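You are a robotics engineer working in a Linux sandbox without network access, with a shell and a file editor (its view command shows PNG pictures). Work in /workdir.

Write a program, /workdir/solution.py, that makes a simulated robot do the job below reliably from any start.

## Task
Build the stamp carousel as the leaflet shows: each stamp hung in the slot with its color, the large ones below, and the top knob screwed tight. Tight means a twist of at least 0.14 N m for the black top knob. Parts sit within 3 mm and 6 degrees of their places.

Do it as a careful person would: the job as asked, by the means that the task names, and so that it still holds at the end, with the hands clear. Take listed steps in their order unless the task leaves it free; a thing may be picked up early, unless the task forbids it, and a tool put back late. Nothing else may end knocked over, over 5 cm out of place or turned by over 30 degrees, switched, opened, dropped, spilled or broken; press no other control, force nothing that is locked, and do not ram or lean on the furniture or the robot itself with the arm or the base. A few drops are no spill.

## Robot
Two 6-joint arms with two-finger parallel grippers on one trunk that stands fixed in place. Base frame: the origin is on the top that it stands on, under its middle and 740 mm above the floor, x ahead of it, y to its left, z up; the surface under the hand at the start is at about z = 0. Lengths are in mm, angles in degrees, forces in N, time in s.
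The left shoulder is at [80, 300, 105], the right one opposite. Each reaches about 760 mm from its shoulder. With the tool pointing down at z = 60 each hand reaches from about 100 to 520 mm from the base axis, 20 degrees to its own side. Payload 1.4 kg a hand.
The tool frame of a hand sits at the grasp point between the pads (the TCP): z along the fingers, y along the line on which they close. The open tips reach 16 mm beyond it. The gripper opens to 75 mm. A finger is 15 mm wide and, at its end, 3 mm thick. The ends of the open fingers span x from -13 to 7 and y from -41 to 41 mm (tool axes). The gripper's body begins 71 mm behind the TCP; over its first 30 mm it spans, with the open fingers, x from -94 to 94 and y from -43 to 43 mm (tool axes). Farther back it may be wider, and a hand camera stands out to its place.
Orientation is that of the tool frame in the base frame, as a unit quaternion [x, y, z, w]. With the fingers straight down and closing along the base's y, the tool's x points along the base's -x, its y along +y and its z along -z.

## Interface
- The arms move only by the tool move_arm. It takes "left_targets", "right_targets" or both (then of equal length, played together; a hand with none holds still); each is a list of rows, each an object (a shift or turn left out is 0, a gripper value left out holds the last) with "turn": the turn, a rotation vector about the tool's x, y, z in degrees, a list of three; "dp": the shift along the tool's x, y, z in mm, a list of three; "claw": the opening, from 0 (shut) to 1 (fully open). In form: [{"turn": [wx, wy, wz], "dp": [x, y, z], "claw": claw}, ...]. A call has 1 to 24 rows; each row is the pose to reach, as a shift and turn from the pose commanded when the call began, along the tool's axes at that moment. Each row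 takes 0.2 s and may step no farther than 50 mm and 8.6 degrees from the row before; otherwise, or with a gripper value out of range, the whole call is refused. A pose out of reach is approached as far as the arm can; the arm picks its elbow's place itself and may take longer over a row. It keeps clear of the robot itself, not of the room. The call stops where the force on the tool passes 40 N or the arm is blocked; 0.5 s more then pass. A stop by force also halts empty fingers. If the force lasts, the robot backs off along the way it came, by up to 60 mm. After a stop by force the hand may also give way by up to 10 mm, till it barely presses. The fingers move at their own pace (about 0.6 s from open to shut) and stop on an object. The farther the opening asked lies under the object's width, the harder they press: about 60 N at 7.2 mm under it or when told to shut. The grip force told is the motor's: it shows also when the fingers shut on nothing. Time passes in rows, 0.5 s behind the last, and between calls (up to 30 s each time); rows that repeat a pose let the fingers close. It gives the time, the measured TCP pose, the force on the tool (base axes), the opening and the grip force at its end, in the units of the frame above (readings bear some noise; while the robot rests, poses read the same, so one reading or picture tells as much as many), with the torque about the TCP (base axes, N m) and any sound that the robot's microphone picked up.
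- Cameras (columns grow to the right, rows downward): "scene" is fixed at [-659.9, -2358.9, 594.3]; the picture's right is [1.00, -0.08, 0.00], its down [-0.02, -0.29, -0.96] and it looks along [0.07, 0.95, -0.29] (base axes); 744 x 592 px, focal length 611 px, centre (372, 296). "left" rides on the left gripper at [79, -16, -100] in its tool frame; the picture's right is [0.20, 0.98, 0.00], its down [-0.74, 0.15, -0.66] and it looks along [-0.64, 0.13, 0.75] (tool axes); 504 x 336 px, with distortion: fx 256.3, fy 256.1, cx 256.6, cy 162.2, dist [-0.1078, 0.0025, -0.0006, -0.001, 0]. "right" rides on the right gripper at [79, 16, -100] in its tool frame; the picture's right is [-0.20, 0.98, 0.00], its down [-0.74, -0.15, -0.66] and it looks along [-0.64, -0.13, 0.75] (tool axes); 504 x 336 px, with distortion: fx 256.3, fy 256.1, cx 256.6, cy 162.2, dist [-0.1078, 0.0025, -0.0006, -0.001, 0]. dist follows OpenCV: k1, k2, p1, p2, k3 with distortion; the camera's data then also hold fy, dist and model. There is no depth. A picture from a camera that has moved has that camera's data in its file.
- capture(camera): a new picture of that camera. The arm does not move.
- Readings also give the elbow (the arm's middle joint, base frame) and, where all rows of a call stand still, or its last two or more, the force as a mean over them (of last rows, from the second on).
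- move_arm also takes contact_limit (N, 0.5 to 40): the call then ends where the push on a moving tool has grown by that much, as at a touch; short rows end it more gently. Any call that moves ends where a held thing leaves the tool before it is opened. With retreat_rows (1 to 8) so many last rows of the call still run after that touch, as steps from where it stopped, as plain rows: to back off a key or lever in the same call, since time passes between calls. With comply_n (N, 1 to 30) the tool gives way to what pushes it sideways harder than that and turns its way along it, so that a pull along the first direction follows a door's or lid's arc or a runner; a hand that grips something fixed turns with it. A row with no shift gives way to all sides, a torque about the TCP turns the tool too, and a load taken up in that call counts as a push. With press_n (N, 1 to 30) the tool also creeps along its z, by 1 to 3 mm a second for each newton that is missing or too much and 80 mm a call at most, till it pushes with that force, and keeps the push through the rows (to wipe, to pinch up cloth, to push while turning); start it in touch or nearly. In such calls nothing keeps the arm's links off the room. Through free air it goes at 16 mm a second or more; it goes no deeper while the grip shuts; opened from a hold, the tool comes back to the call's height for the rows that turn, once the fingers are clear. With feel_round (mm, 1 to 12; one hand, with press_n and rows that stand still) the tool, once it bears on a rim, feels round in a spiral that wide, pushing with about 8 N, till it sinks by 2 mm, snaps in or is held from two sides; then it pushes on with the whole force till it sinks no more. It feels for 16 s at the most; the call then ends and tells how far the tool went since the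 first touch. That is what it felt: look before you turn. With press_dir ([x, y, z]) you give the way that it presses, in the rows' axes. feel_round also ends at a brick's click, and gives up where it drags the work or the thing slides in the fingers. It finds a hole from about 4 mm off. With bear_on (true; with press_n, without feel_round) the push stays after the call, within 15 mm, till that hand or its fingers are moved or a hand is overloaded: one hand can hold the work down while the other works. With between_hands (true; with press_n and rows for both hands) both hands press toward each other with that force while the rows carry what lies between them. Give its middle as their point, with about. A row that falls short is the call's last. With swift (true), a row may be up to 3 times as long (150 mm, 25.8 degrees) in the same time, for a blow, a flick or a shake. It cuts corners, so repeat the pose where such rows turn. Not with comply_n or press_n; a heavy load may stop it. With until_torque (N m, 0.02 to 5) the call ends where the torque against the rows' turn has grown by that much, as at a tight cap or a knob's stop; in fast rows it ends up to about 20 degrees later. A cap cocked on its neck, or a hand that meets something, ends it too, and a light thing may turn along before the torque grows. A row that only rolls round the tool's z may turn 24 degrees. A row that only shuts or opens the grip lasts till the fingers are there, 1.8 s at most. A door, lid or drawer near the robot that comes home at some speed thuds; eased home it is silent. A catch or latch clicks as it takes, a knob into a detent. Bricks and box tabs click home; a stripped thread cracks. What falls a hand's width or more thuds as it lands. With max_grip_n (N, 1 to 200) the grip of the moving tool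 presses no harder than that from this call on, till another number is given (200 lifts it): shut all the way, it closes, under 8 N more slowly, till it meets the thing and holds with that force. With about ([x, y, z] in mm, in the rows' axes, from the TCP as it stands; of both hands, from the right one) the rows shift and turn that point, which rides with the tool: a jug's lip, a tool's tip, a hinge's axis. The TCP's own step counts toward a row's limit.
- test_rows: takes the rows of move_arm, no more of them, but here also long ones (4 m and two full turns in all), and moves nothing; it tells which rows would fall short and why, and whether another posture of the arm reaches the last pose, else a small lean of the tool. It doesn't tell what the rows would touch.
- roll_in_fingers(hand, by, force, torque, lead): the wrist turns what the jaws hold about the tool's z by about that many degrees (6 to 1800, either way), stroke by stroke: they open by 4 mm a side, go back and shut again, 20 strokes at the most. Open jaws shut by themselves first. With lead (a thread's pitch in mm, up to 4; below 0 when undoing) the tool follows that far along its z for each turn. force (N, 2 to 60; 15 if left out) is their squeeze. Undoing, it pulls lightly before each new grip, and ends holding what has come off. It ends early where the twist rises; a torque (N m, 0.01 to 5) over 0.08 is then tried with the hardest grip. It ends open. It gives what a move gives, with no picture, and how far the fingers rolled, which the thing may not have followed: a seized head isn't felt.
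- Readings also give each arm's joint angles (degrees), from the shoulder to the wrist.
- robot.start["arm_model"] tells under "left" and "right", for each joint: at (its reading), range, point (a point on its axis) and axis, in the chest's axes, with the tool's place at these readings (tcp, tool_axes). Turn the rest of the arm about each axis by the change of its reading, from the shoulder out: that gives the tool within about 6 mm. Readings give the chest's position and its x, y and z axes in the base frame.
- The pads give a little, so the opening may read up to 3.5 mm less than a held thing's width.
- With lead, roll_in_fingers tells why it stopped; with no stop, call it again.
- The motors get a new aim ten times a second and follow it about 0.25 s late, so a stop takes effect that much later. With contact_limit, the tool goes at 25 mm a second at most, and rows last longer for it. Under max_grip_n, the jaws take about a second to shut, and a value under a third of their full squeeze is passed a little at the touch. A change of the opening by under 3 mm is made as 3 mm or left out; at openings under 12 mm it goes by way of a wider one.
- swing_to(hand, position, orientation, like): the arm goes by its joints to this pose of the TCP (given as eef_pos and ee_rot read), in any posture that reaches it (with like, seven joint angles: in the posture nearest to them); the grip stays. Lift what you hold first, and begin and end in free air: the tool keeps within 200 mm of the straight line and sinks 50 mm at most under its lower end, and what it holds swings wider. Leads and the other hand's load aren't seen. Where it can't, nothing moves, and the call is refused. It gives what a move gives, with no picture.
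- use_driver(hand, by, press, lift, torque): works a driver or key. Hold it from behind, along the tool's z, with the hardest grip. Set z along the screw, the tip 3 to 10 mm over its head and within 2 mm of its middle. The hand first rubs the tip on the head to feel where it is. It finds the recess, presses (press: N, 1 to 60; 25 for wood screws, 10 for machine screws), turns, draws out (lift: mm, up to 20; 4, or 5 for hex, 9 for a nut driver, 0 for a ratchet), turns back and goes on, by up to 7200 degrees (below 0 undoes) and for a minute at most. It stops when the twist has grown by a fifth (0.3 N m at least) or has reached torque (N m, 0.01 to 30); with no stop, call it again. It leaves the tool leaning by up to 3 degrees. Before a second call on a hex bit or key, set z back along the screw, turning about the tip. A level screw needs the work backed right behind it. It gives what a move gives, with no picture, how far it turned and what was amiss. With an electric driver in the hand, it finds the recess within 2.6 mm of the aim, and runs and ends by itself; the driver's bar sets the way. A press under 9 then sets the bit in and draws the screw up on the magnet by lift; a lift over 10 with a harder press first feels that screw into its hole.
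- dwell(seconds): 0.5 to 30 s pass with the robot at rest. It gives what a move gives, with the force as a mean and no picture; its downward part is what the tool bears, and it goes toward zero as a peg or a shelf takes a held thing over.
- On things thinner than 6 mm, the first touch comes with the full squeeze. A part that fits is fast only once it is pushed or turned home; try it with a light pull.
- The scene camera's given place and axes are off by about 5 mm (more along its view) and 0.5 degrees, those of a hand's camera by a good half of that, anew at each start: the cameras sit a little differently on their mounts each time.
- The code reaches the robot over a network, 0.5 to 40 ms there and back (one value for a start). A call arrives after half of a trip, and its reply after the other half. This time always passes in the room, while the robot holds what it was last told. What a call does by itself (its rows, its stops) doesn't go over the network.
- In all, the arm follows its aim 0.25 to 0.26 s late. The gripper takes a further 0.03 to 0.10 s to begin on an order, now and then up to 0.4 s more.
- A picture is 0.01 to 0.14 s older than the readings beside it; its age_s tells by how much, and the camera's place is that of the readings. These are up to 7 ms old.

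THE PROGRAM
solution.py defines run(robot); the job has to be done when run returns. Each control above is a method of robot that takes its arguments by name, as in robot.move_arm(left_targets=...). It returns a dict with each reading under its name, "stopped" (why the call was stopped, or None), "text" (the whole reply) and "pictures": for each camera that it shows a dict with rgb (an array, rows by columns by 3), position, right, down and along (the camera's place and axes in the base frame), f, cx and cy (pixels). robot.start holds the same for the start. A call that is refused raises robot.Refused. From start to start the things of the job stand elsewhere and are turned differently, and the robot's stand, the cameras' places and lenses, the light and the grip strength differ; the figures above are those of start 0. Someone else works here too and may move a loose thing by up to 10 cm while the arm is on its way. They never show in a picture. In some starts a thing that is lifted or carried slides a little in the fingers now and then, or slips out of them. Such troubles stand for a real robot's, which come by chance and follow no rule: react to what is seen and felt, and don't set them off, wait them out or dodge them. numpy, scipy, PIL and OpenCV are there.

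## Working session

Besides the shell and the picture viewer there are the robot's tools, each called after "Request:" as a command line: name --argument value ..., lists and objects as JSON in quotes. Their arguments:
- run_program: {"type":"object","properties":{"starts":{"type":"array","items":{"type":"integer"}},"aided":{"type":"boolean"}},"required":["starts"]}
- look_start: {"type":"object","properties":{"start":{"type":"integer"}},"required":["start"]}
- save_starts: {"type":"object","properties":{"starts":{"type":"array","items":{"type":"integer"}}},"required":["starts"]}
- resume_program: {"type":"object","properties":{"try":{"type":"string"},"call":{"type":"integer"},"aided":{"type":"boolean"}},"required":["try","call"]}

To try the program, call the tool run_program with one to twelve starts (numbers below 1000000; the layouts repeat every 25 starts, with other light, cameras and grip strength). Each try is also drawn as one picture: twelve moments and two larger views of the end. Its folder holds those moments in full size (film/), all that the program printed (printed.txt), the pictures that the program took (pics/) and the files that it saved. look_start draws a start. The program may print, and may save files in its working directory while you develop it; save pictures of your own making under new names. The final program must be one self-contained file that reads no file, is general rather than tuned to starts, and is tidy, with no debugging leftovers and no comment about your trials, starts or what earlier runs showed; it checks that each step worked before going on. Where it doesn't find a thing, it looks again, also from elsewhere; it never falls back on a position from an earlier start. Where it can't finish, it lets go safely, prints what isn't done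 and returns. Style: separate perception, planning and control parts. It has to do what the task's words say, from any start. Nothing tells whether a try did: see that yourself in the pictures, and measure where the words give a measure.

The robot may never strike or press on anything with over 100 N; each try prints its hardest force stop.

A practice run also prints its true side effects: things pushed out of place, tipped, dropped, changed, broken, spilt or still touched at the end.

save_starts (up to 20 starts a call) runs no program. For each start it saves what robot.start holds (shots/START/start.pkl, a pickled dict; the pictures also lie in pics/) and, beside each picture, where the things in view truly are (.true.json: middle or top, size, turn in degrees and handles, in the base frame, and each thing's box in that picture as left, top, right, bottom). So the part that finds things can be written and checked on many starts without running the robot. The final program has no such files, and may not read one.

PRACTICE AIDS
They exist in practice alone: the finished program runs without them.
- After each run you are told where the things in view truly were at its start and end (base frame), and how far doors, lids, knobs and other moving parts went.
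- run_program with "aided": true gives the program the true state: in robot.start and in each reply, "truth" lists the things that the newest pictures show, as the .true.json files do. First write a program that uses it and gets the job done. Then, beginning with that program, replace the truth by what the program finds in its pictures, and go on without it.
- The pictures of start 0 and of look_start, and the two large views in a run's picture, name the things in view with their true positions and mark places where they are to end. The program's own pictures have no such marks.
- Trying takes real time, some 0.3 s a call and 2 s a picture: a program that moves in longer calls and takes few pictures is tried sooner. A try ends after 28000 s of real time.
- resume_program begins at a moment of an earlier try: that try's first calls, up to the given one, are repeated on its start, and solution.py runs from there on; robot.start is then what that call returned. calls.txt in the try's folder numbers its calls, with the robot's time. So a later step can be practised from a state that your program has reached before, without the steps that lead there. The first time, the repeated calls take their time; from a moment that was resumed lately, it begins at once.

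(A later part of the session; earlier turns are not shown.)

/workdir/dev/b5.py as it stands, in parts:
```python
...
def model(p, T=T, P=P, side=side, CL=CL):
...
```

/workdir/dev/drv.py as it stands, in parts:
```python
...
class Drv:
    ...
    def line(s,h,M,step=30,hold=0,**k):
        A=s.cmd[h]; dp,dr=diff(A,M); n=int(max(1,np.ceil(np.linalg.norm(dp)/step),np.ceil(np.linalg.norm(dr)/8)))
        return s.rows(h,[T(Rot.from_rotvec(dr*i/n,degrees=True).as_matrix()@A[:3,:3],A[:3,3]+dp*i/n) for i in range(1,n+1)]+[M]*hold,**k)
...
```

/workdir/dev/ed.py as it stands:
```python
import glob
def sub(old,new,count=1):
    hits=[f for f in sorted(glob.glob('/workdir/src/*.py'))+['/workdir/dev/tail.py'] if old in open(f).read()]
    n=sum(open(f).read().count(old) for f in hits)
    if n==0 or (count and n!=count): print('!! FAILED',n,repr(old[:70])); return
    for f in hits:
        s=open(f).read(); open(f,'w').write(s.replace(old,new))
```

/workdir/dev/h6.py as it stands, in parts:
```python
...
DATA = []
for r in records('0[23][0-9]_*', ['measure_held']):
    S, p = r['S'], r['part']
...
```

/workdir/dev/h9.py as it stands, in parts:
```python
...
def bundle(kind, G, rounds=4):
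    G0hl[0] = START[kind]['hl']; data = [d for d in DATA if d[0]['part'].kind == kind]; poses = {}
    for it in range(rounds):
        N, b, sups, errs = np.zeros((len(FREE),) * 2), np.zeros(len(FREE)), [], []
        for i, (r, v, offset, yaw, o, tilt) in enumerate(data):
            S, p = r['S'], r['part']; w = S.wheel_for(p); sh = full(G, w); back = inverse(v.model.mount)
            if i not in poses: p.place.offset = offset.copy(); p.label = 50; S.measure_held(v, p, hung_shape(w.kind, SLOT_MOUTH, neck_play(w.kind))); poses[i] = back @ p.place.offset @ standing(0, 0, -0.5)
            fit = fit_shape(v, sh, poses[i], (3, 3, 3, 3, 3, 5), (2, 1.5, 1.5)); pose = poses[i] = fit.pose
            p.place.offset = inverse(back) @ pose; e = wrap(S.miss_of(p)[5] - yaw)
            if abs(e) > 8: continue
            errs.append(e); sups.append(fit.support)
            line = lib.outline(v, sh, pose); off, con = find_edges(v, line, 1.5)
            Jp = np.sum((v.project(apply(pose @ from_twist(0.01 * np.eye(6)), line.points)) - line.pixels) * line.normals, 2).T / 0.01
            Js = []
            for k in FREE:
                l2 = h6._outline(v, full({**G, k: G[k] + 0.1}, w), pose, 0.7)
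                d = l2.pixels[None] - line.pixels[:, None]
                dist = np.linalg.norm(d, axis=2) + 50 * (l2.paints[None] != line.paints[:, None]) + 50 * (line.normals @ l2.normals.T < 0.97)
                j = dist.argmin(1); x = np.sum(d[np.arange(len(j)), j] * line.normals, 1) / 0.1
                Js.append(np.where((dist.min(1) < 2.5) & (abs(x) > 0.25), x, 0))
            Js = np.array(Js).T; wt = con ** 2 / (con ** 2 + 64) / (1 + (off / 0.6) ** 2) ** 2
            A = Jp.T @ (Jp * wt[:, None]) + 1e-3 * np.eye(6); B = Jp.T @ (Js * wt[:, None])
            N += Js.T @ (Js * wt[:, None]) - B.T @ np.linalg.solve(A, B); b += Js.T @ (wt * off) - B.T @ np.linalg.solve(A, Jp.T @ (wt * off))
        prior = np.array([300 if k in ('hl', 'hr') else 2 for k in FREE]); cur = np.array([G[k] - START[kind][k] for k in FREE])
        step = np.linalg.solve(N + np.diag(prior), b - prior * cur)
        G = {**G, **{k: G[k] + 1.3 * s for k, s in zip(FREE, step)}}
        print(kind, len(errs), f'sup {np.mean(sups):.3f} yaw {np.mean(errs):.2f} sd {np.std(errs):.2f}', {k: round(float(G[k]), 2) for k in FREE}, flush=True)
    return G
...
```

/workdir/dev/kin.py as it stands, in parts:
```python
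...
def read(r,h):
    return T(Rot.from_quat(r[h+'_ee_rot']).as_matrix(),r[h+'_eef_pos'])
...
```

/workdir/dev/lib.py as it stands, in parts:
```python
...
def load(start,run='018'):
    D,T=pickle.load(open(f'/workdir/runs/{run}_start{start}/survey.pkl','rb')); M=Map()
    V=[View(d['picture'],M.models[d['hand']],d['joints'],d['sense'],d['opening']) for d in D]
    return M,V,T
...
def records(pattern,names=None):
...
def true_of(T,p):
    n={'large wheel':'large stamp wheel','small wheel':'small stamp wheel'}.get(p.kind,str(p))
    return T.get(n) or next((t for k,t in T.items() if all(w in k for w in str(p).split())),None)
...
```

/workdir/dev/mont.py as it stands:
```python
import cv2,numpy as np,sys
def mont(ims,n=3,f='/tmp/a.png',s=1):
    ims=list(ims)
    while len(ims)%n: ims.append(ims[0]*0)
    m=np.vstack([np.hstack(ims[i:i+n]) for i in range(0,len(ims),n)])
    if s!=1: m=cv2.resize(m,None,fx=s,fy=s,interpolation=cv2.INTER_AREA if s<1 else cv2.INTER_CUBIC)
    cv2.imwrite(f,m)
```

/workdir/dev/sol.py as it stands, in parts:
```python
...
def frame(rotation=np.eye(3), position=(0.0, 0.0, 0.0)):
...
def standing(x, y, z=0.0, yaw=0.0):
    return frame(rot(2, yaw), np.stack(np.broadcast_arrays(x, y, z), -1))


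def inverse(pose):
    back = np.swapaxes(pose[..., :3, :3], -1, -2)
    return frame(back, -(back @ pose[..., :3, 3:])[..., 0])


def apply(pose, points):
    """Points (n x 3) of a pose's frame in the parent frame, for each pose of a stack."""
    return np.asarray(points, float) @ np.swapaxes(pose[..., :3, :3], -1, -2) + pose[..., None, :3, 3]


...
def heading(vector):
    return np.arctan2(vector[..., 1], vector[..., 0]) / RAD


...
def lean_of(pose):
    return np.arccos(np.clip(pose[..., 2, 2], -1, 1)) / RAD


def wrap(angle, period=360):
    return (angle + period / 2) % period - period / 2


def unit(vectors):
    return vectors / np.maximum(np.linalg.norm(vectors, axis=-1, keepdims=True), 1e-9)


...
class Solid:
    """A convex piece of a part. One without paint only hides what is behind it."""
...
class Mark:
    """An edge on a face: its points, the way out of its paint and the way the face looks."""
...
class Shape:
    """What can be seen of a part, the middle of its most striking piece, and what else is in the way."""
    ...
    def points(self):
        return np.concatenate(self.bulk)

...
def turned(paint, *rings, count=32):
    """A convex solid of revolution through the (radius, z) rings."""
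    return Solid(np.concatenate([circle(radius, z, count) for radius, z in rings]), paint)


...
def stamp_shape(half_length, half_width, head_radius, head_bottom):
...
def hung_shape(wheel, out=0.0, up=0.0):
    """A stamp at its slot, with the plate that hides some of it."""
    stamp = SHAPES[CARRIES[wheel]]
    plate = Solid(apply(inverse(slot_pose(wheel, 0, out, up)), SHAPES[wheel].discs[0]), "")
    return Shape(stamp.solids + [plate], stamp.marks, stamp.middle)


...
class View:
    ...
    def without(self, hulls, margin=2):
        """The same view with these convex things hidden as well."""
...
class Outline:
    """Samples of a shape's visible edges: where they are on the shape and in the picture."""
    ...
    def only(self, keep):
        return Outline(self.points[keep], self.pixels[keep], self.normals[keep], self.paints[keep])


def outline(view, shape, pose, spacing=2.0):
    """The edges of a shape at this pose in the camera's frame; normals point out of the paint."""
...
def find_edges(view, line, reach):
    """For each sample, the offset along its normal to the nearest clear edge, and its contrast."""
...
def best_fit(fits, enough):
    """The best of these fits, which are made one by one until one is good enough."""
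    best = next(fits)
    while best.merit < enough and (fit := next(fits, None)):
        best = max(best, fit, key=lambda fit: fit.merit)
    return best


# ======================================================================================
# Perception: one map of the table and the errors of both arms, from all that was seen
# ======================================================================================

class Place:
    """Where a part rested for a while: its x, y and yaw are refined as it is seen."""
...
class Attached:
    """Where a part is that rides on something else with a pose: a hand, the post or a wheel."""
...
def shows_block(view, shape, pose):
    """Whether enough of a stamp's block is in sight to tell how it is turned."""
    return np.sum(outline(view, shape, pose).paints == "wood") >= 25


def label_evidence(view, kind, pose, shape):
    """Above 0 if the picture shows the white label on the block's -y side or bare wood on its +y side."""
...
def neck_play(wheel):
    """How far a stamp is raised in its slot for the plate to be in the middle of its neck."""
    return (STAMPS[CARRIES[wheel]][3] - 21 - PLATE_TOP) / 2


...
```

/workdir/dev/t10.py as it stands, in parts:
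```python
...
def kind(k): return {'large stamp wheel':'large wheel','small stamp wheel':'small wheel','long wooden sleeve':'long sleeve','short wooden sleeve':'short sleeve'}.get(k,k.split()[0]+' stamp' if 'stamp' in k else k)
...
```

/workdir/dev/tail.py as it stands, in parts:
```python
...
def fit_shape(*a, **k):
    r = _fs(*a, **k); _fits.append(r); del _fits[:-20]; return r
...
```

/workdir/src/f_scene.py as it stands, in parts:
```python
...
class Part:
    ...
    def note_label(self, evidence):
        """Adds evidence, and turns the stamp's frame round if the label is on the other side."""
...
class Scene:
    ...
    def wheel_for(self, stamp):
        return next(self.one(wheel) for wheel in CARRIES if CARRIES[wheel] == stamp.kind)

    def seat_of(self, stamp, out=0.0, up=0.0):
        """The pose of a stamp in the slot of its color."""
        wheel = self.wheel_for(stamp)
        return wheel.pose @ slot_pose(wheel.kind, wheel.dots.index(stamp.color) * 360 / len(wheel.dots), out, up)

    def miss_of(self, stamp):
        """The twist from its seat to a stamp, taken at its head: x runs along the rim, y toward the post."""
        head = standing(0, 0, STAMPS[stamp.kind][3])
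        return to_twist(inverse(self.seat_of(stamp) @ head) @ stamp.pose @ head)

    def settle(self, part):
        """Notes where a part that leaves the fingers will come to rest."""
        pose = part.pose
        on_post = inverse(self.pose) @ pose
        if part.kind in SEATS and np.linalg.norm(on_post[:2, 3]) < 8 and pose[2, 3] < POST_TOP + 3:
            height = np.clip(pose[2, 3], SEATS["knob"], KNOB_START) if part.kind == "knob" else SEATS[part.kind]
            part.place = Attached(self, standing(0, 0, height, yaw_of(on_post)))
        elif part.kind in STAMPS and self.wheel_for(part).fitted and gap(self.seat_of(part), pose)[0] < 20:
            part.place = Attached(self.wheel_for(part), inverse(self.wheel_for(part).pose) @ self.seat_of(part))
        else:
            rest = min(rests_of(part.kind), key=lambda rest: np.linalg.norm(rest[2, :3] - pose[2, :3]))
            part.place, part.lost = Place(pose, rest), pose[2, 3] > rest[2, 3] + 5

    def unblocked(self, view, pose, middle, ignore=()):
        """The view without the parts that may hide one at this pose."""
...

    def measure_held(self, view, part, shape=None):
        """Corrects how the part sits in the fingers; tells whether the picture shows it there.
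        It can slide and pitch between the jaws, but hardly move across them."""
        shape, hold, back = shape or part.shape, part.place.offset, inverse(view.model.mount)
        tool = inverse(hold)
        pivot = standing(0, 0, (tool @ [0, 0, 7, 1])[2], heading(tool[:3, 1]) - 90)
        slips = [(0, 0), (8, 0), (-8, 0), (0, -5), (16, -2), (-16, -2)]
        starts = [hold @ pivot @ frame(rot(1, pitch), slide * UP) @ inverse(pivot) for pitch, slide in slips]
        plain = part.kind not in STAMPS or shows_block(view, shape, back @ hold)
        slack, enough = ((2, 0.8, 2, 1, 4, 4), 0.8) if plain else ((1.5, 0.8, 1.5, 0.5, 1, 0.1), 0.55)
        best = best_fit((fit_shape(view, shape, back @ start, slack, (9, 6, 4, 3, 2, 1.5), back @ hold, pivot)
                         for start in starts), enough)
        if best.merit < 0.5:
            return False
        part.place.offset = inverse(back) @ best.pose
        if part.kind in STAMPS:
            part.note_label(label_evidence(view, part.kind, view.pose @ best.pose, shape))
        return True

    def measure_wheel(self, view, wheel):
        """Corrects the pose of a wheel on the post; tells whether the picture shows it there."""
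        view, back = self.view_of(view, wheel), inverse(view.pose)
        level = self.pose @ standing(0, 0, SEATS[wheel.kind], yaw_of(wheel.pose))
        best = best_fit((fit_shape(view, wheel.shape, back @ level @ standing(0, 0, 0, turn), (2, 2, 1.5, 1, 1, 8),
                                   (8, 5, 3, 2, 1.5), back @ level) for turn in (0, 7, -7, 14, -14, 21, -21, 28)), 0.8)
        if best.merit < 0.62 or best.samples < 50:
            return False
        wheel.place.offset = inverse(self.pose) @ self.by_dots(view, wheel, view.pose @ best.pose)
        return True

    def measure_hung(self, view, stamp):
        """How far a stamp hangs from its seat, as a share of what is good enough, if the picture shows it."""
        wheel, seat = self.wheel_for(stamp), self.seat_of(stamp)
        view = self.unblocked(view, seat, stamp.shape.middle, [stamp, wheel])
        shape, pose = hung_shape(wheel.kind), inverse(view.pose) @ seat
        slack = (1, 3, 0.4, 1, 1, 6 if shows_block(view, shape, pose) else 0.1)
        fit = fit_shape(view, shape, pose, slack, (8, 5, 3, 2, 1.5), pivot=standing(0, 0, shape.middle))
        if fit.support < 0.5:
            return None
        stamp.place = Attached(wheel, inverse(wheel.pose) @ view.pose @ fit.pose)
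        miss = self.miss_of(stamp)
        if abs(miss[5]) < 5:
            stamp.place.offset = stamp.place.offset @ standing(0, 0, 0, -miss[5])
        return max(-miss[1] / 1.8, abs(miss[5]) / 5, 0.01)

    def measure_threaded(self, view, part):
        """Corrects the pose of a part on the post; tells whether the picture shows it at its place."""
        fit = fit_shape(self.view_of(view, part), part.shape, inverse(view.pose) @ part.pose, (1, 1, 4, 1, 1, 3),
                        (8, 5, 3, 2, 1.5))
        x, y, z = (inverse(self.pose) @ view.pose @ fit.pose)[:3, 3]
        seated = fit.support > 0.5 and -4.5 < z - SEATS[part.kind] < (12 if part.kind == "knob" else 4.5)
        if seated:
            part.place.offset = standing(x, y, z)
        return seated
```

```bash
cd /workdir/dev; cp -r ../src /tmp/src_032; python3 - <<'E'
from ed import sub
sub('''BORE, NECK, BLOCK_TOP, PLATE_TOP, HUB_RADIUS, HUB_TOP = 4.5, 4.2, 15.3, 4.0, 12.0, 30.0
''','''def face_mark(paint, points, outward, facing):
    return Mark(points, *(np.tile(np.array(way, float), (len(points), 1)) for way in (outward, facing)), paint)


NECK, RUBBER_TOP, BLOCK_TOP, FLARE_TOP = 4.3, 3.1, 15.55, 21.5
BORE, PLATE_TOP, HUB_RADIUS, HUB_TOP = 4.5, 4.0, 12.0, 30.0
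''')
sub('''def stamp_shape(half_length, half_width, head_radius, head_bottom):
    top = head_bottom + 18.5
    return Shape([Solid(box((-half_length, half_length), (-half_width, half_width), (0, BLOCK_TOP)), "wood"),
                  turned("handle", (7.5, BLOCK_TOP), (NECK, 21)),
                  turned("handle", (NECK, 21), (NECK, head_bottom)),
                  turned("handle", (head_radius, head_bottom), (head_radius, top - 5.6),
                         (0.78 * head_radius, top - 1.7), (0.65 * head_radius, top))], [], head_bottom + 8)
''','''def stamp_shape(half_length, half_width, head_radius, head_bottom, close=False):
    """A stamp with its label toward -y. Only close pictures tell the rubber and the label from the block."""
    def slab(paint, inset, *heights):
        return Solid(box(np.array([-1, 1]) * (half_length - 0.6 * inset), np.array([-1, 1]) * (half_width - inset),
                         heights), paint)

    top, end, face = head_bottom + 19.3, half_length - 1.7, [-half_width]
    handle = [turned("handle", (7.5, BLOCK_TOP), (NECK, FLARE_TOP)),
              turned("handle", (NECK, FLARE_TOP), (NECK, head_bottom)),
              turned("handle", (head_radius, head_bottom), (head_radius, top - 5.3),
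                     (0.78 * head_radius, top - 1.7), (0.65 * head_radius, top))]
    if not close:
        return Shape([slab("wood", 0.4, 0, BLOCK_TOP)] + handle, [], head_bottom + 8)
    along, upward = np.linspace(1.3 - end, end - 1.3, int(half_length)), np.linspace(5.5, 11, 5)
    label = [face_mark("label", points, outward, (0, -1, 0)) for points, outward in (
        (box(along, face, [13.3]), UP), (box(along, face, [4.0]), -UP),
        (box([end], face, upward), (1, 0, 0)), (box([-end], face, upward), (-1, 0, 0)))]
    return Shape([slab("rubber", 0.7, 0, RUBBER_TOP), slab("wood", 0, RUBBER_TOP, BLOCK_TOP)] + handle, label,
                 head_bottom + 8)
''')
sub('STAMPS = {"large stamp": (18.5, 10, 11.5, 44.6), "small stamp": (12, 7.9, 9.5, 38.6)}','STAMPS = {"large stamp": (19, 10.45, 11.5, 44.7), "small stamp": (12.5, 8.35, 9.5, 38.7)}')
sub('''COLORS = {"red": (178''','''CLOSE_SHAPES = {**SHAPES, **{kind: stamp_shape(*sizes, close=True) for kind, sizes in STAMPS.items()}}
COLORS = {"red": (178''')
sub('''    stamp = SHAPES[CARRIES[wheel]]
    plate''','''    stamp = CLOSE_SHAPES[CARRIES[wheel]]
    plate''')
sub('''    return Outline(*(np.concatenate(column) for column in zip(*kept)))
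''','''    return Outline(*(np.concatenate(column) for column in zip(*kept))).uncrowded()
''')
sub('''        return Outline(self.points[keep], self.pixels[keep], self.normals[keep], self.paints[keep])
''','''        return Outline(self.points[keep], self.pixels[keep], self.normals[keep], self.paints[keep])

    def uncrowded(self):
        """Without the samples that run so close beside the edge of a label that they merge with it."""
        label = self.paints == "label"
        near = np.linalg.norm(self.pixels[:, None] - self.pixels[label], axis=2) < 2.8
        return self.only(label | ~np.any(near & (abs(self.normals @ self.normals[label].T) > 0.7), 1))
''')
sub('''    return np.sum(outline(view, shape, pose).paints == "wood") >= 25''','''    return np.sum(outline(view, shape, pose).paints != "handle") >= 35''')
sub('''    view = view.without([apply(local, solid.points) for solid in shape.solids[3:]], 0)''','''    view = view.without([apply(local, solid.points) for solid in shape.solids if solid.points[0, 2] > FLARE_TOP], 0)''')
sub("(STAMPS[CARRIES[wheel]][3] - 21 - PLATE_TOP) / 2","(STAMPS[CARRIES[wheel]][3] - FLARE_TOP - PLATE_TOP) / 2")
E
python3 v1.py 033_start203 32 | sed 's/np.float64//g' | cut -c1-330
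cat > h10.py <<'E'
from lib import *
import lib, collections
rows = collections.defaultdict(list)
for r in records('0[23][0-9]_*', ['measure_held', 'measure_hung']):
    S, p = r['S'], r['part']
    if p.kind not in STAMPS or r['run'].split('/')[-1][:3] < (sys.argv[1] if len(sys.argv) > 1 else '026'): continue
    w = S.wheel_for(p); t, tw = true_of(r['truth'], p), true_of(r['truth'], w)
    if not (t and tw) or not w.fitted or (r['name'] == 'measure_held' and not r['flag']): continue
    n = WHEELS[w.kind]; d = np.subtract(t['centre'], tw['centre']); o = np.hypot(*d[:2]) - n[0] + SEAT_INSET
    if not -5 < o < 45 or abs(d[2]) > 28: continue
    try: v = r['view']()
    except Exception: continue
    if not S.measure_wheel(v, w): continue
    yaw = wrap(t['yaw'] - 90 - tw['yaw'], 360 / n[1]); p.label = 50
    if r['name'] == 'measure_held':
        cls = 'mouth' if o > 20 else 'seat'
        if abs(-S.miss_of(p)[1] - o) > 12: continue
        shape = hung_shape(w.kind, SLOT_MOUTH * (o > 20), neck_play(w.kind)); ok = S.measure_held(v, p, shape)
    else: cls, shape, ok = 'hung', hung_shape(w.kind), S.measure_hung(v, p)
    pose = inverse(v.pose) @ p.pose; line = outline(v, shape, pose); off, con = find_edges(v, line, 2)
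    cen = apply(inverse(w.pose) @ p.pose, [[0, 0, 30]])[0]; nb = np.sum(line.paints != 'handle')
    rows[cls, p.kind[0], 'block' if shows_block(v, shape, pose) else 'hidden'].append((wrap(S.miss_of(p)[5] - yaw), np.hypot(*cen[:2]) - n[0] + SEAT_INSET - o, lean_of(p.pose) - t['tilt'], np.mean((abs(off) < .8) & (con > 5)), bool(ok), nb, heading(inverse(pose)[:3, 3]), r['run'][-12:], r['index'], p.color))
for k, v in sorted(rows.items()):
    x = np.array([a[:7] for a in v], float)
    print(k, len(x), f'yaw {x[:,0].mean():.2f} sd {x[:,0].std():.2f} | out {x[:,1].mean():.2f} sd {x[:,1].std():.2f} | lean sd {x[:,2].std():.1f} | sup {x[:,3].mean():.2f} min {x[:,3].min():.2f} fails {np.sum(x[:,4]==0)}')
    for a, b in zip(v, x):
        if abs(b[0]) > (3 if k[2] == 'block' else 6) or abs(b[1] - x[:, 1].mean()) > 2 or abs(b[2]) > 3 or not b[4]: print('     ', b, *a[7:])
E
time python3 h10.py
```

```text
left 14 miss med 1.8 4.9 [-10.76   1.9   -0.81   0.06  -0.33  -0.    -1.38  -0.06   0.07  -5.37   0.34  -5.11] [-2.4   4.21  1.38 -0.4   0.38  0.37]
right 14 miss med 1.3 2.3 [10.76 -1.9  -0.16  0.21 -1.8  -0.   -0.6   1.    1.16  1.66  1.48  2.06] [ 1.39 -1.64 -0.81 -0.7   0.29  0.19]
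large stamp [((0.81), [305.0, 18.0]), ((0.78), [170.0, 149.0]), ((0.69), [121.0, 467.0]), ((0.69), [219.0, 75.0]), ((0.68), [216.0, 435.0]), ((0.6), [194.0, 325.0]), ((0.58), [289.0, 557.0]), ((0.56), [587.0, 146.0]), ((0.56), [143.0, 214.0]), ((0.48), [447.0, -318.0]), ((0.47), [578.0, 7.0]), ((0.45), [572.0, -12.0]), ((0.42), 
small stamp [((0.85), [245.0, -128.0]), ((0.77), [154.0, 18.0]), ((0.75), [414.0, -186.0]), ((0.72), [460.0, 226.0]), ((0.64), [293.0, 558.0]), ((0.62), [113.0, -47.0]), ((0.54), [314.0, -171.0]), ((0.53), [172.0, 151.0]), ((0.49), [584.0, 14.0]), ((0.47), [192.0, 323.0]), ((0.45), [117.0, 469.0]), ((0.44), [564.0, -10.0]), ((0.
left 62 miss med 1.5 5.0 [-10.87   1.93   3.79   0.09  -0.29  -0.    -1.35  -0.22   1.22  -6.32   0.53  -5.03] [-2.17  4.46  1.41 -0.49  0.32  0.3 ]
right 77 miss med 1.1 2.2 [10.84 -1.92 -2.74 -0.08 -1.45 -0.   -0.65  0.57  0.49  2.29  1.48  1.95] [ 0.85 -0.95 -0.76 -0.65  0.3   0.24]
['large stamp', 'small stamp']
large stamp [((0.73), [219.0, 75.0]), ((0.66), [121.0, 467.0]), ((0.65), [216.0, 435.0]), ((0.59), [291.0, 557.0]), ((0.59), [193.0, 325.0]), ((0.57), [143.0, 214.0]), ((0.47), [578.0, 7.0])]
small stamp [((0.65), [314.0, -171.0]), ((0.63), [113.0, -48.0]), ((0.51), [119.0, 467.0]), ((0.5), [292.0, 560.0]), ((0.49), [192.0, 323.0]), ((0.47), [584.0, 14.0]), ((0.45), [214.0, 433.0])]
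('hung', 'l', 'block') 20 yaw -0.10 sd 1.58 | out -1.21 sd 0.71 | lean sd 0.8 | sup 0.68 min 0.56 fails 0
      [ -4.    -0.81   0.85   0.66   1.    67.   -83.31] /026_start11 94 pink
('hung', 'l', 'hidden') 61 yaw -0.23 sd 2.46 | out -0.26 sd 0.57 | lean sd 0.6 | sup 0.62 min 0.36 fails 6
      [ 0.   -0.46  0.28  0.53  0.    0.   21.93] /026_start22 129 yellow
      [ 3.18 -0.18  0.35  0.41  0.    0.   20.26] /026_start22 142 yellow
      [ 0.   -0.4   0.2   0.43  0.    0.   19.84] /026_start22 149 red
      [ 1.   -0.54  1.64  0.43  0.    2.    1.98] 032_start202 93 orange
      [2.   0.38 0.42 0.36 0.   1.   2.26] 032_start202 95 orange
      [  -2.      0.85    0.24    0.42    0.     32.   -163.04] 032_start207 100 green
      [-13.53  -0.41   0.93   0.55   1.    20.   -60.62] 032_start207 118 red
('hung', 's', 'block') 12 yaw -1.08 sd 1.75 | out -0.22 sd 0.57 | lean sd 0.3 | sup 0.71 min 0.62 fails 0
      [ -6.     1.01   1.11   0.64   1.    45.   -16.51] 032_start206 145 black
('hung', 's', 'hidden') 27 yaw -1.00 sd 3.51 | out 0.26 sd 0.52 | lean sd 0.5 | sup 0.71 min 0.59 fails 0
      [-15.     0.08   0.14   0.71   1.     0.   159.39] s/026_start1 150 blue
      [-6.    1.46  1.23  0.77  1.    0.   43.03] 032_start206 146 black
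('mouth', 'l', 'block') 53 yaw 0.04 sd 0.71 | out -1.47 sd 1.62 | lean sd 0.7 | sup 0.84 min 0.53 fails 0
      [ 0.24  0.65 -0.53  0.79  1.   45.   53.23] s/026_start1 63 green
      [ -0.12  -4.06   1.63   0.88   1.   149.   -78.41] s/026_start1 89 purple
      [  0.72   0.88  -0.33   0.82   1.    40.   128.65] /026_start11 81 red
      [  0.23  -4.77   1.09   0.91   1.   134.   -87.77] /026_start11 92 pink
      [ 0.27  1.26  0.93  0.76  1.   42.   49.87] /026_start11 112 yellow
      [ -0.53   0.85   0.07   0.81   1.    92.   152.64] 032_start202 77 yellow
      [  0.01  -4.44   1.57   0.91   1.   145.   -91.71] 032_start202 90 red
      [ -1.34  -3.84   1.41   0.92   1.   139.   -76.09] 032_start202 98 blue
      [ -0.19  -4.76   1.71   0.94   1.   144.   -91.77] 032_start206 69 orange
      [   1.1    -3.6     0.25    0.8     1.    151.   -124.31] 032_start207 82 purple
      [  0.96   0.84  -0.17   0.81   1.    43.   126.39] 032_start207 87 pink
      [ -1.17  -3.64   1.12   0.88   1.   142.   -76.49] 032_start207 116 red
('mouth', 's', 'block') 25 yaw -0.66 sd 4.00 | out -0.27 sd 1.58 | lean sd 0.6 | sup 0.83 min 0.55 fails 0
      [-19.8    0.14  -0.74   0.55   1.    84.   164.79] s/026_start1 148 blue
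      [ 0.24  2.27  0.54  0.79  1.   39.   49.48] /026_start22 203 red
      [   1.34   -3.01    0.63    0.86    1.    115.   -118.35] /026_start22 227 orange
      [  -0.03   -2.98    1.41    0.9     1.    106.   -117.34] 032_start206 138 blue
      [ -0.46   1.99   0.11   0.87   1.    46.   138.24] 032_start207 188 black
      [ 0.38  2.18  0.91  0.86  1.   40.   45.58] 032_start207 193 red
      [   1.47   -3.04    0.02    0.88    1.    107.   -126.63] 032_start207 219 green
('mouth', 's', 'hidden') 2 yaw -1.13 sd 0.58 | out 0.67 sd 1.30 | lean sd 3.1 | sup 0.70 min 0.54 fails 0
      [-0.54 -0.63 -5.34  0.54  1.   34.   50.97] 032_start202 127 green
('seat', 'l', 'block') 23 yaw -0.55 sd 0.60 | out -2.79 sd 1.19 | lean sd 0.6 | sup 0.76 min 0.63 fails 0
      [  -0.53   -0.51   -0.64    0.67    1.     46.   -162.67] 032_start207 99 green
('seat', 'l', 'hidden') 45 yaw -0.01 sd 1.41 | out -0.27 sd 0.67 | lean sd 0.7 | sup 0.66 min 0.16 fails 2
      [ 1.38 -0.28 -0.54  0.3   0.    0.    2.11] 032_start202 94 orange
      [  -0.34   -0.63   -0.87    0.16    0.     13.   -174.01] 032_start207 91 pink
('seat', 's', 'block') 11 yaw -0.31 sd 1.11 | out -1.49 sd 0.65 | lean sd 1.0 | sup 0.76 min 0.64 fails 0
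('seat', 's', 'hidden') 22 yaw -0.78 sd 3.48 | out 0.21 sd 0.69 | lean sd 0.5 | sup 0.60 min 0.19 fails 2
      [-14.97  -0.56  -0.74   0.71   1.     0.   159.76] s/026_start1 149 blue
      [ 1.05  2.34 -0.47  0.76  1.    0.   48.81] /026_start22 204 red
      [ 1.75  0.83 -0.84  0.19  0.    0.   49.64] 032_start202 128 green
      [-0.72  0.29  0.11  0.28  0.    0.   22.33] 032_start207 207 orange
real	0m34.049s
user	0m33.651s
sys	0m0.255s
```

```bash
cd /workdir/dev; cat > h11.py <<'E'
from lib import *
import collections
rows = collections.defaultdict(list)
for r in records('0[23][0-9]_*', ['measure_held']):
    S, p = r['S'], r['part']
    if p.kind not in STAMPS or r['run'].split('/')[-1][:3] < '026' or not r['flag']: continue
    w = S.wheel_for(p); t, tw = true_of(r['truth'], p), true_of(r['truth'], w)
    if not (t and tw) or not w.fitted: continue
    n = WHEELS[w.kind]; d = np.subtract(t['centre'], tw['centre']); o = np.hypot(*d[:2]) - n[0] + SEAT_INSET
    if not 25 < o < 45 or abs(d[2]) > 28: continue
    v = r['view']()
    if not S.measure_wheel(v, w): continue
    p.label = 50; shape = hung_shape(w.kind, SLOT_MOUTH, neck_play(w.kind)); back = inverse(v.model.mount)
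    S.measure_held(v, p, shape); f = fit_shape(v, shape, back @ p.place.offset, (9, 9, 9, 5, 5, 5), (2, 1.5, 1.5))
    if f.support < 0.7: continue
    H = STAMPS[p.kind][3] + 19.3; c = apply(f.pose, [[0, 0, H / 2]])[0]; to = inverse(w.pose) @ v.pose
    cen = apply(to, [c])[0]; ray = to[:3, :3] @ c; rad = unit(cen * [1, 1, 0])
    rows[p.kind].append((np.hypot(*cen[:2]) - np.hypot(*d[:2]), cen[2] - 15 - d[2], ray @ rad, ray[2], (inverse(back) @ f.pose @ [0, 0, H - 9, 1])[:3] @ [0, 1, 0]))
for k, x in rows.items():
    x = np.array(x); n = len(x); A = np.c_[np.r_[x[:, 2], x[:, 3]], np.r_[np.ones(n), np.zeros(n)], np.r_[np.zeros(n), np.ones(n)]]; b = np.r_[x[:, 0], x[:, 1]]
    for cols in ([0, 1, 2], [0]):
        s = np.linalg.lstsq(A[:, cols], b, rcond=None)[0]; res = b - A[:, cols] @ s
        print(k, n, 'scale excess %', s[0] * 100, s[1:], 'res sd', res[:n].std(), res[n:].std())
E
python3 h11.py
```

```text
large stamp 52 scale excess % 2.660837335774494 [-0.76 -0.67] res sd 0.47233113174162566 1.3405579216461003
large stamp 52 scale excess % 3.2608819854956206 [] res sd 0.6439559230696197 1.3299948886969275
small stamp 26 scale excess % 2.592777818895409 [ 0.11 -0.26] res sd 0.47406977362103236 0.45148358212682416
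small stamp 26 scale excess % 2.7641642141081246 [] res sd 0.4930951991461149 0.4476671296948026
```

```bash
cd /workdir/dev; python3 - <<'E'
from ed import sub
sub("NECK, RUBBER_TOP, BLOCK_TOP, FLARE_TOP = 4.3, 3.1, 15.55, 21.5","NECK, RUBBER_TOP, BLOCK_TOP, FLARE_TOP = 4.2, 3.0, 15.15, 21.0")
sub('(19, 10.45, 11.5, 44.7), "small stamp": (12.5, 8.35, 9.5, 38.7)}','(18.5, 10.15, 11.2, 43.7), "small stamp": (12.1, 8.1, 9.25, 37.7)}')
sub("head_bottom + 19.3, half_length - 1.7,","head_bottom + 18.8, half_length - 1.65,")
sub("(7.5, BLOCK_TOP)","(7.35, BLOCK_TOP)")
sub("top - 5.3)","top - 5.2)")
sub("face, [13.3]), UP), (box(along, face, [4.0])","face, [13.0]), UP), (box(along, face, [3.9])")
sub('slab("wood", 0.4, 0, BLOCK_TOP)','slab("wood", 0, 0, BLOCK_TOP)')
sub('"large wheel": (87.5, 8)','"large wheel": (88.0, 8)')
sub("5.25, 23.25, 18.5, 8.5, 40.5","5.25, 23.25, 18.0, 8.5, 40.5")
E
sed -i 's/+ 19.3;/+ 19.3;/' h11.py; python3 h11.py; python3 v1.py 033_start203 32 | sed 's/np.float64//g' | cut -c1-300; python3 h10.py
```

```text
large stamp 52 scale excess % -0.3062898208630321 [-0.08 -0.31] res sd 0.4846405116035926 1.55327609155032
large stamp 52 scale excess % -0.07679107341298251 [] res sd 0.518992987126572 1.5492342804610946
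small stamp 26 scale excess % -0.07689376281273776 [ 0.2 -0. ] res sd 0.48041694752492736 0.47211680248660876
small stamp 26 scale excess % -0.09722818166732143 [] res sd 0.48010130908348836 0.4726472214238134
left 14 miss med 2.1 5.2 [-11.04   2.67  -0.36   0.22  -0.41  -0.    -1.4    0.42  -0.59  -5.13   0.34  -5.15] [-2.46  3.9   1.25 -0.38  0.39  0.37]
right 14 miss med 1.2 2.4 [11.04 -2.67 -0.27  0.33 -1.79 -0.   -0.63  1.08  1.07  1.66  1.49  2.01] [ 1.35 -1.64 -0.62 -0.64  0.28  0.19]
large stamp [((0.83), [306.0, 18.0]), ((0.79), [216.0, 436.0]), ((0.77), [193.0, 325.0]), ((0.76), [172.0, 149.0]), ((0.74), [221.0, 75.0]), ((0.73), [144.0, 214.0]), ((0.66), [121.0, 470.0]), ((0.65), [292.0, 559.0]), ((0.51), [590.0, 146.0]), ((0.51), [579.0, 7.0]), ((0.45), [575.0, -13.0]), ((0.4
small stamp [((0.84), [416.0, -186.0]), ((0.83), [247.0, -128.0]), ((0.77), [315.0, -171.0]), ((0.76), [154.0, 18.0]), ((0.7), [462.0, 226.0]), ((0.69), [113.0, -48.0]), ((0.53), [565.0, -0.0]), ((0.5), [567.0, -10.0]), ((0.48), [584.0, 277.0]), ((0.47), [170.0, 149.0]), ((0.46), [97.0, 281.0]), ((0
left 95 miss med 1.7 4.0 [-11.     2.4    5.22   0.16  -0.64  -0.    -1.31   0.26   0.84  -6.23   0.56  -5.  ] [-2.37  3.4   2.88 -0.39  0.34  0.33]
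right 102 miss med 1.0 2.1 [10.98 -2.38 -3.58  0.22 -1.58 -0.   -0.71  1.    0.24  2.27  1.49  1.92] [ 0.84 -1.57 -0.76 -0.68  0.28  0.22]
['large stamp', 'small stamp']
large stamp [((0.68), [121.0, 470.0]), ((0.65), [292.0, 558.0]), ((0.48), [577.0, 7.0]), ((0.43), [447.0, -320.0]), ((0.4), [108.0, -50.0]), ((0.39), [-20.0, 31.0]), ((0.39), [576.0, 276.0])]
small stamp [((0.76), [462.0, 227.0]), ((0.7), [113.0, -48.0]), ((0.57), [565.0, -0.0]), ((0.53), [584.0, 277.0]), ((0.49), [294.0, 561.0]), ((0.46), [119.0, 468.0]), ((0.44), [459.0, -314.0])]
('hung', 'l', 'block') 22 yaw -0.09 sd 1.62 | out 0.20 sd 0.63 | lean sd 0.7 | sup 0.73 min 0.62 fails 0
      [ -4.    -0.07  -0.56   0.69   1.    66.   -83.34] /026_start11 94 pink
('hung', 'l', 'hidden') 59 yaw -0.16 sd 2.20 | out 0.15 sd 0.48 | lean sd 0.5 | sup 0.78 min 0.57 fails 0
      [-10.97  -0.23   0.77   0.73   1.    21.   -63.14] 032_start207 118 red
('hung', 's', 'block') 12 yaw -1.08 sd 1.75 | out 0.38 sd 0.48 | lean sd 0.4 | sup 0.74 min 0.58 fails 0
      [ -6.     1.31   1.86   0.58   1.    42.   -16.87] 032_start206 145 black
('hung', 's', 'hidden') 27 yaw -1.00 sd 3.51 | out 0.17 sd 0.43 | lean sd 0.3 | sup 0.82 min 0.67 fails 0
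      [-15.     0.01   0.39   0.83   1.     0.   159.54] s/026_start1 150 blue
('mouth', 'l', 'block') 53 yaw 0.04 sd 0.84 | out 0.00 sd 0.53 | lean sd 0.7 | sup 0.85 min 0.61 fails 0
('mouth', 's', 'block') 26 yaw -0.73 sd 4.70 | out 0.16 sd 0.48 | lean sd 0.7 | sup 0.84 min 0.60 fails 0
      [-23.87  -0.65  -0.19   0.6    1.    83.   168.85] s/026_start1 148 blue
      [   3.06   -0.34    0.5     0.8     1.     85.   -149.77] /029_start11 29 black
('mouth', 's', 'hidden') 1 yaw -0.54 sd 0.00 | out -1.15 sd 0.00 | lean sd 0.0 | sup 0.56 min 0.56 fails 0
      [-0.54 -1.15 -4.9   0.56  1.   32.   51.  ] 032_start202 127 green
('seat', 'l', 'block') 23 yaw -0.55 sd 0.58 | out 0.00 sd 0.65 | lean sd 0.8 | sup 0.77 min 0.61 fails 0
      [ -1.14  -2.11   1.9    0.63   1.   107.   -79.48] /026_start22 153 purple
('seat', 'l', 'hidden') 45 yaw -0.15 sd 1.72 | out -0.05 sd 0.42 | lean sd 1.3 | sup 0.69 min 0.40 fails 1
      [ -0.46   0.79  -0.21   0.4    0.     0.   152.47] 032_start202 78 yellow
      [ -6.92  -0.81   7.62   0.7    1.     8.   -11.85] 032_start206 106 green
('seat', 's', 'block') 11 yaw -0.15 sd 0.89 | out 0.10 sd 0.57 | lean sd 0.8 | sup 0.77 min 0.65 fails 0
('seat', 's', 'hidden') 22 yaw -0.78 sd 3.47 | out 0.13 sd 0.51 | lean sd 0.5 | sup 0.68 min 0.37 fails 1
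      [-14.88  -0.72  -0.84   0.74   1.     0.   159.84] s/026_start1 149 blue
      [ 1.74  0.84 -0.84  0.37  0.    0.   49.64] 032_start202 128 green
```

```bash
cd /workdir/dev; python3 - <<'E'
from ed import sub
import re
s=open('../src/f_scene.py').read()
a=s.index("    def measure_held("); b=s.index("    def measure_wheel(")
s=s[:a]+'''    def measure_held(self, view, part, shape=None):
        """Corrects how the part sits in the fingers; tells whether the picture shows it there.
        It can slide, pitch and spin between the jaws, but hardly move across them."""
        shape, hold, back = shape or CLOSE_SHAPES[part.kind], part.place.offset, inverse(view.model.mount)
        tool, stamp = inverse(hold), part.kind in STAMPS
        pivot = standing(0, 0, (tool @ [0, 0, 7, 1])[2], heading(tool[:3, 1]) - 90)
        if stamp:
            view = self.unblocked(view, part.pose, shape.middle, [part, self.wheel_for(part)])
        plain = not stamp or shows_block(view, shape, back @ hold)
        slack, enough = ((2, 0.8, 2, 1, 4, 7), 0.8) if plain else ((1.5, 0.8, 1.5, 0.5, 1, 0.1), 0.6)
        slips = [frame(rot(1, pitch), slide * UP) for pitch, slide in ((0, 0), (8, 0), (-8, 0), (0, -5), (16, -2), (-16, -2))]
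        slips += list(standing(0, 0, 0, [16, -16, 32, -32])) * (stamp and plain)
        best = fit_near(view, shape, back @ hold, slack, pivot, slips, enough)
        if best.merit < 0.5:
            return False
        part.place.offset = inverse(back) @ best.pose
        if stamp:
            part.note_label(label_evidence(view, part.kind, view.pose @ best.pose, shape))
        return True

'''+s[b:]
a=s.index("    def measure_hung("); b=s.index("    def measure_threaded(")
s=s[:a]+'''    def measure_hung(self, view, stamp):
        """Corrects how a stamp hangs in its slot; tells whether the picture shows it there."""
        wheel, seat = self.wheel_for(stamp), self.seat_of(stamp)
        view = self.unblocked(view, seat, stamp.shape.middle, [stamp, wheel])
        shape, pose = hung_shape(wheel.kind), inverse(view.pose) @ seat @ standing(0, 0, 0, self.miss_of(stamp)[5])
        plain = shows_block(view, shape, pose)
        slips = [*standing(0, [0, -5, -10]), *standing(0, 0, 0, [12, -12, 26, -26] * plain)]
        best = fit_near(view, shape, pose, (1, 3, 0.4, 1, 1, 7 if plain else 0.1), standing(0, 0, shape.middle), slips, 0.78)
        if best.merit < 0.48:
            return False
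        stamp.place, stamp.lost = Attached(wheel, inverse(wheel.pose) @ view.pose @ best.pose), False
        return True

'''+s[b:]
open('../src/f_scene.py','w').write(s)
sub('''        best = max(best, fit, key=lambda fit: fit.merit)
    return best
''','''        best = max(best, fit, key=lambda fit: fit.merit)
    return best


def fit_near(view, shape, pose, slack, pivot, slips, enough):
    """The fit of a shape that is most likely still at this pose, but may have made one of these slips."""
    starts = [(pose, (2.5, 2, 1.5))] + [(pose @ pivot @ slip @ inverse(pivot), (9, 6, 4, 3, 2, 1.5)) for slip in slips]
    return best_fit((fit_shape(view, shape, start, slack, reaches, pose, pivot) for start, reaches in starts), enough)
''')
sub('''    return np.sum(outline(view, shape, pose).paints != "handle") >= 35''','''    return bool(np.sum(outline(view, shape, pose).paints != "handle") >= 35)''')
sub("self.wheel_for(part).fitted and gap(self.seat_of(part), pose)[0] < 20:","self.wheel_for(part).fitted and np.linalg.norm(self.miss_of(part)[:3]) < 18:")
E
sed -i "s/    else: cls, shape, ok = 'hung', hung_shape(w.kind), S.measure_hung(v, p)/    else: p.place = Attached(w, inverse(w.pose) @ S.seat_of(p)); cls, shape, ok = 'hung', hung_shape(w.kind), S.measure_hung(v, p)/" h10.py; python3 h10.py
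python3 - <<'E'
import json,glob
m=[]
for d in glob.glob('/workdir/shots/*'):
  T={}
  for f in glob.glob(d+'/pics/*.true.json'):
    for t in json.load(open(f))['things']: T[t['name']]=t
  m+=[(t['centre'][0],t['centre'][1],n,d[15:]) for n,t in T.items() if t.get('centre') and any(k in n for k in ('stamp','sleeve','collar','knob')) and 'wheel' not in n and -200<t['centre'][0] and abs(t['centre'][1])<1100]
print(sorted(m)[-6:], sorted(m)[:4])
E
```

```text
('hung', 'l', 'block') 20 yaw -0.02 sd 0.78 | out 0.24 sd 0.55 | lean sd 0.7 | sup 0.78 min 0.67 fails 0
('hung', 'l', 'hidden') 61 yaw 0.04 sd 1.66 | out 0.21 sd 0.49 | lean sd 0.5 | sup 0.78 min 0.58 fails 0
('hung', 's', 'block') 12 yaw 0.12 sd 1.11 | out 0.31 sd 0.49 | lean sd 0.3 | sup 0.76 min 0.70 fails 0
('hung', 's', 'hidden') 27 yaw -1.00 sd 3.51 | out 0.17 sd 0.42 | lean sd 0.3 | sup 0.82 min 0.67 fails 0
      [-15.     0.02   0.33   0.8    1.     0.   159.49] s/026_start1 150 blue
('mouth', 'l', 'block') 53 yaw 0.04 sd 0.85 | out -0.01 sd 0.53 | lean sd 0.7 | sup 0.85 min 0.64 fails 0
('mouth', 's', 'block') 26 yaw -2.13 sd 11.44 | out 0.15 sd 0.50 | lean sd 0.7 | sup 0.84 min 0.77 fails 0
      [ -59.17   -0.75   -0.6     0.77    1.     94.   -155.84] s/026_start1 148 blue
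      [   3.01   -0.3     0.51    0.79    1.     85.   -149.72] /029_start11 29 black
('mouth', 's', 'hidden') 1 yaw -0.54 sd 0.00 | out -1.15 sd 0.00 | lean sd 0.0 | sup 0.56 min 0.56 fails 0
      [-0.54 -1.15 -4.9   0.56  1.   32.   51.  ] 032_start202 127 green
('seat', 'l', 'block') 23 yaw -0.49 sd 0.69 | out 0.01 sd 0.54 | lean sd 0.7 | sup 0.77 min 0.59 fails 0
('seat', 'l', 'hidden') 45 yaw -0.02 sd 1.41 | out -0.04 sd 0.40 | lean sd 1.0 | sup 0.70 min 0.40 fails 1
      [ -1.78  -0.42   4.91   0.68   1.    17.   -14.77] s/026_start1 54 orange
      [ -0.46   0.79  -0.21   0.4    0.     0.   152.47] 032_start202 78 yellow
('seat', 's', 'block') 11 yaw -0.22 sd 1.04 | out 0.15 sd 0.58 | lean sd 0.8 | sup 0.76 min 0.65 fails 0
('seat', 's', 'hidden') 22 yaw -0.78 sd 3.47 | out 0.13 sd 0.51 | lean sd 0.5 | sup 0.69 min 0.37 fails 1
      [-14.88  -0.67  -0.81   0.68   1.     0.   159.7 ] s/026_start1 149 blue
      [ 1.74  0.84 -0.84  0.37  0.    0.   49.64] 032_start202 128 green
[(510.0, 377.0, 'small red stamp', '32'), (510.0, 377.0, 'small red stamp', '7'), (513.0, 421.0, 'long wooden sleeve', '32'), (513.0, 421.0, 'long wooden sleeve', '7'), (518.0, 32.0, 'small blue stamp', '14'), (518.0, 91.0, 'short wooden sleeve', '16')] [(24.0, 443.0, 'large orange stamp', '22'), (52.0, -83.0, 'small green stamp', '9'), (54.0, 443.0, 'large green stamp', '8'), (56.0, -56.0, 'small yellow stamp', '13')]
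```

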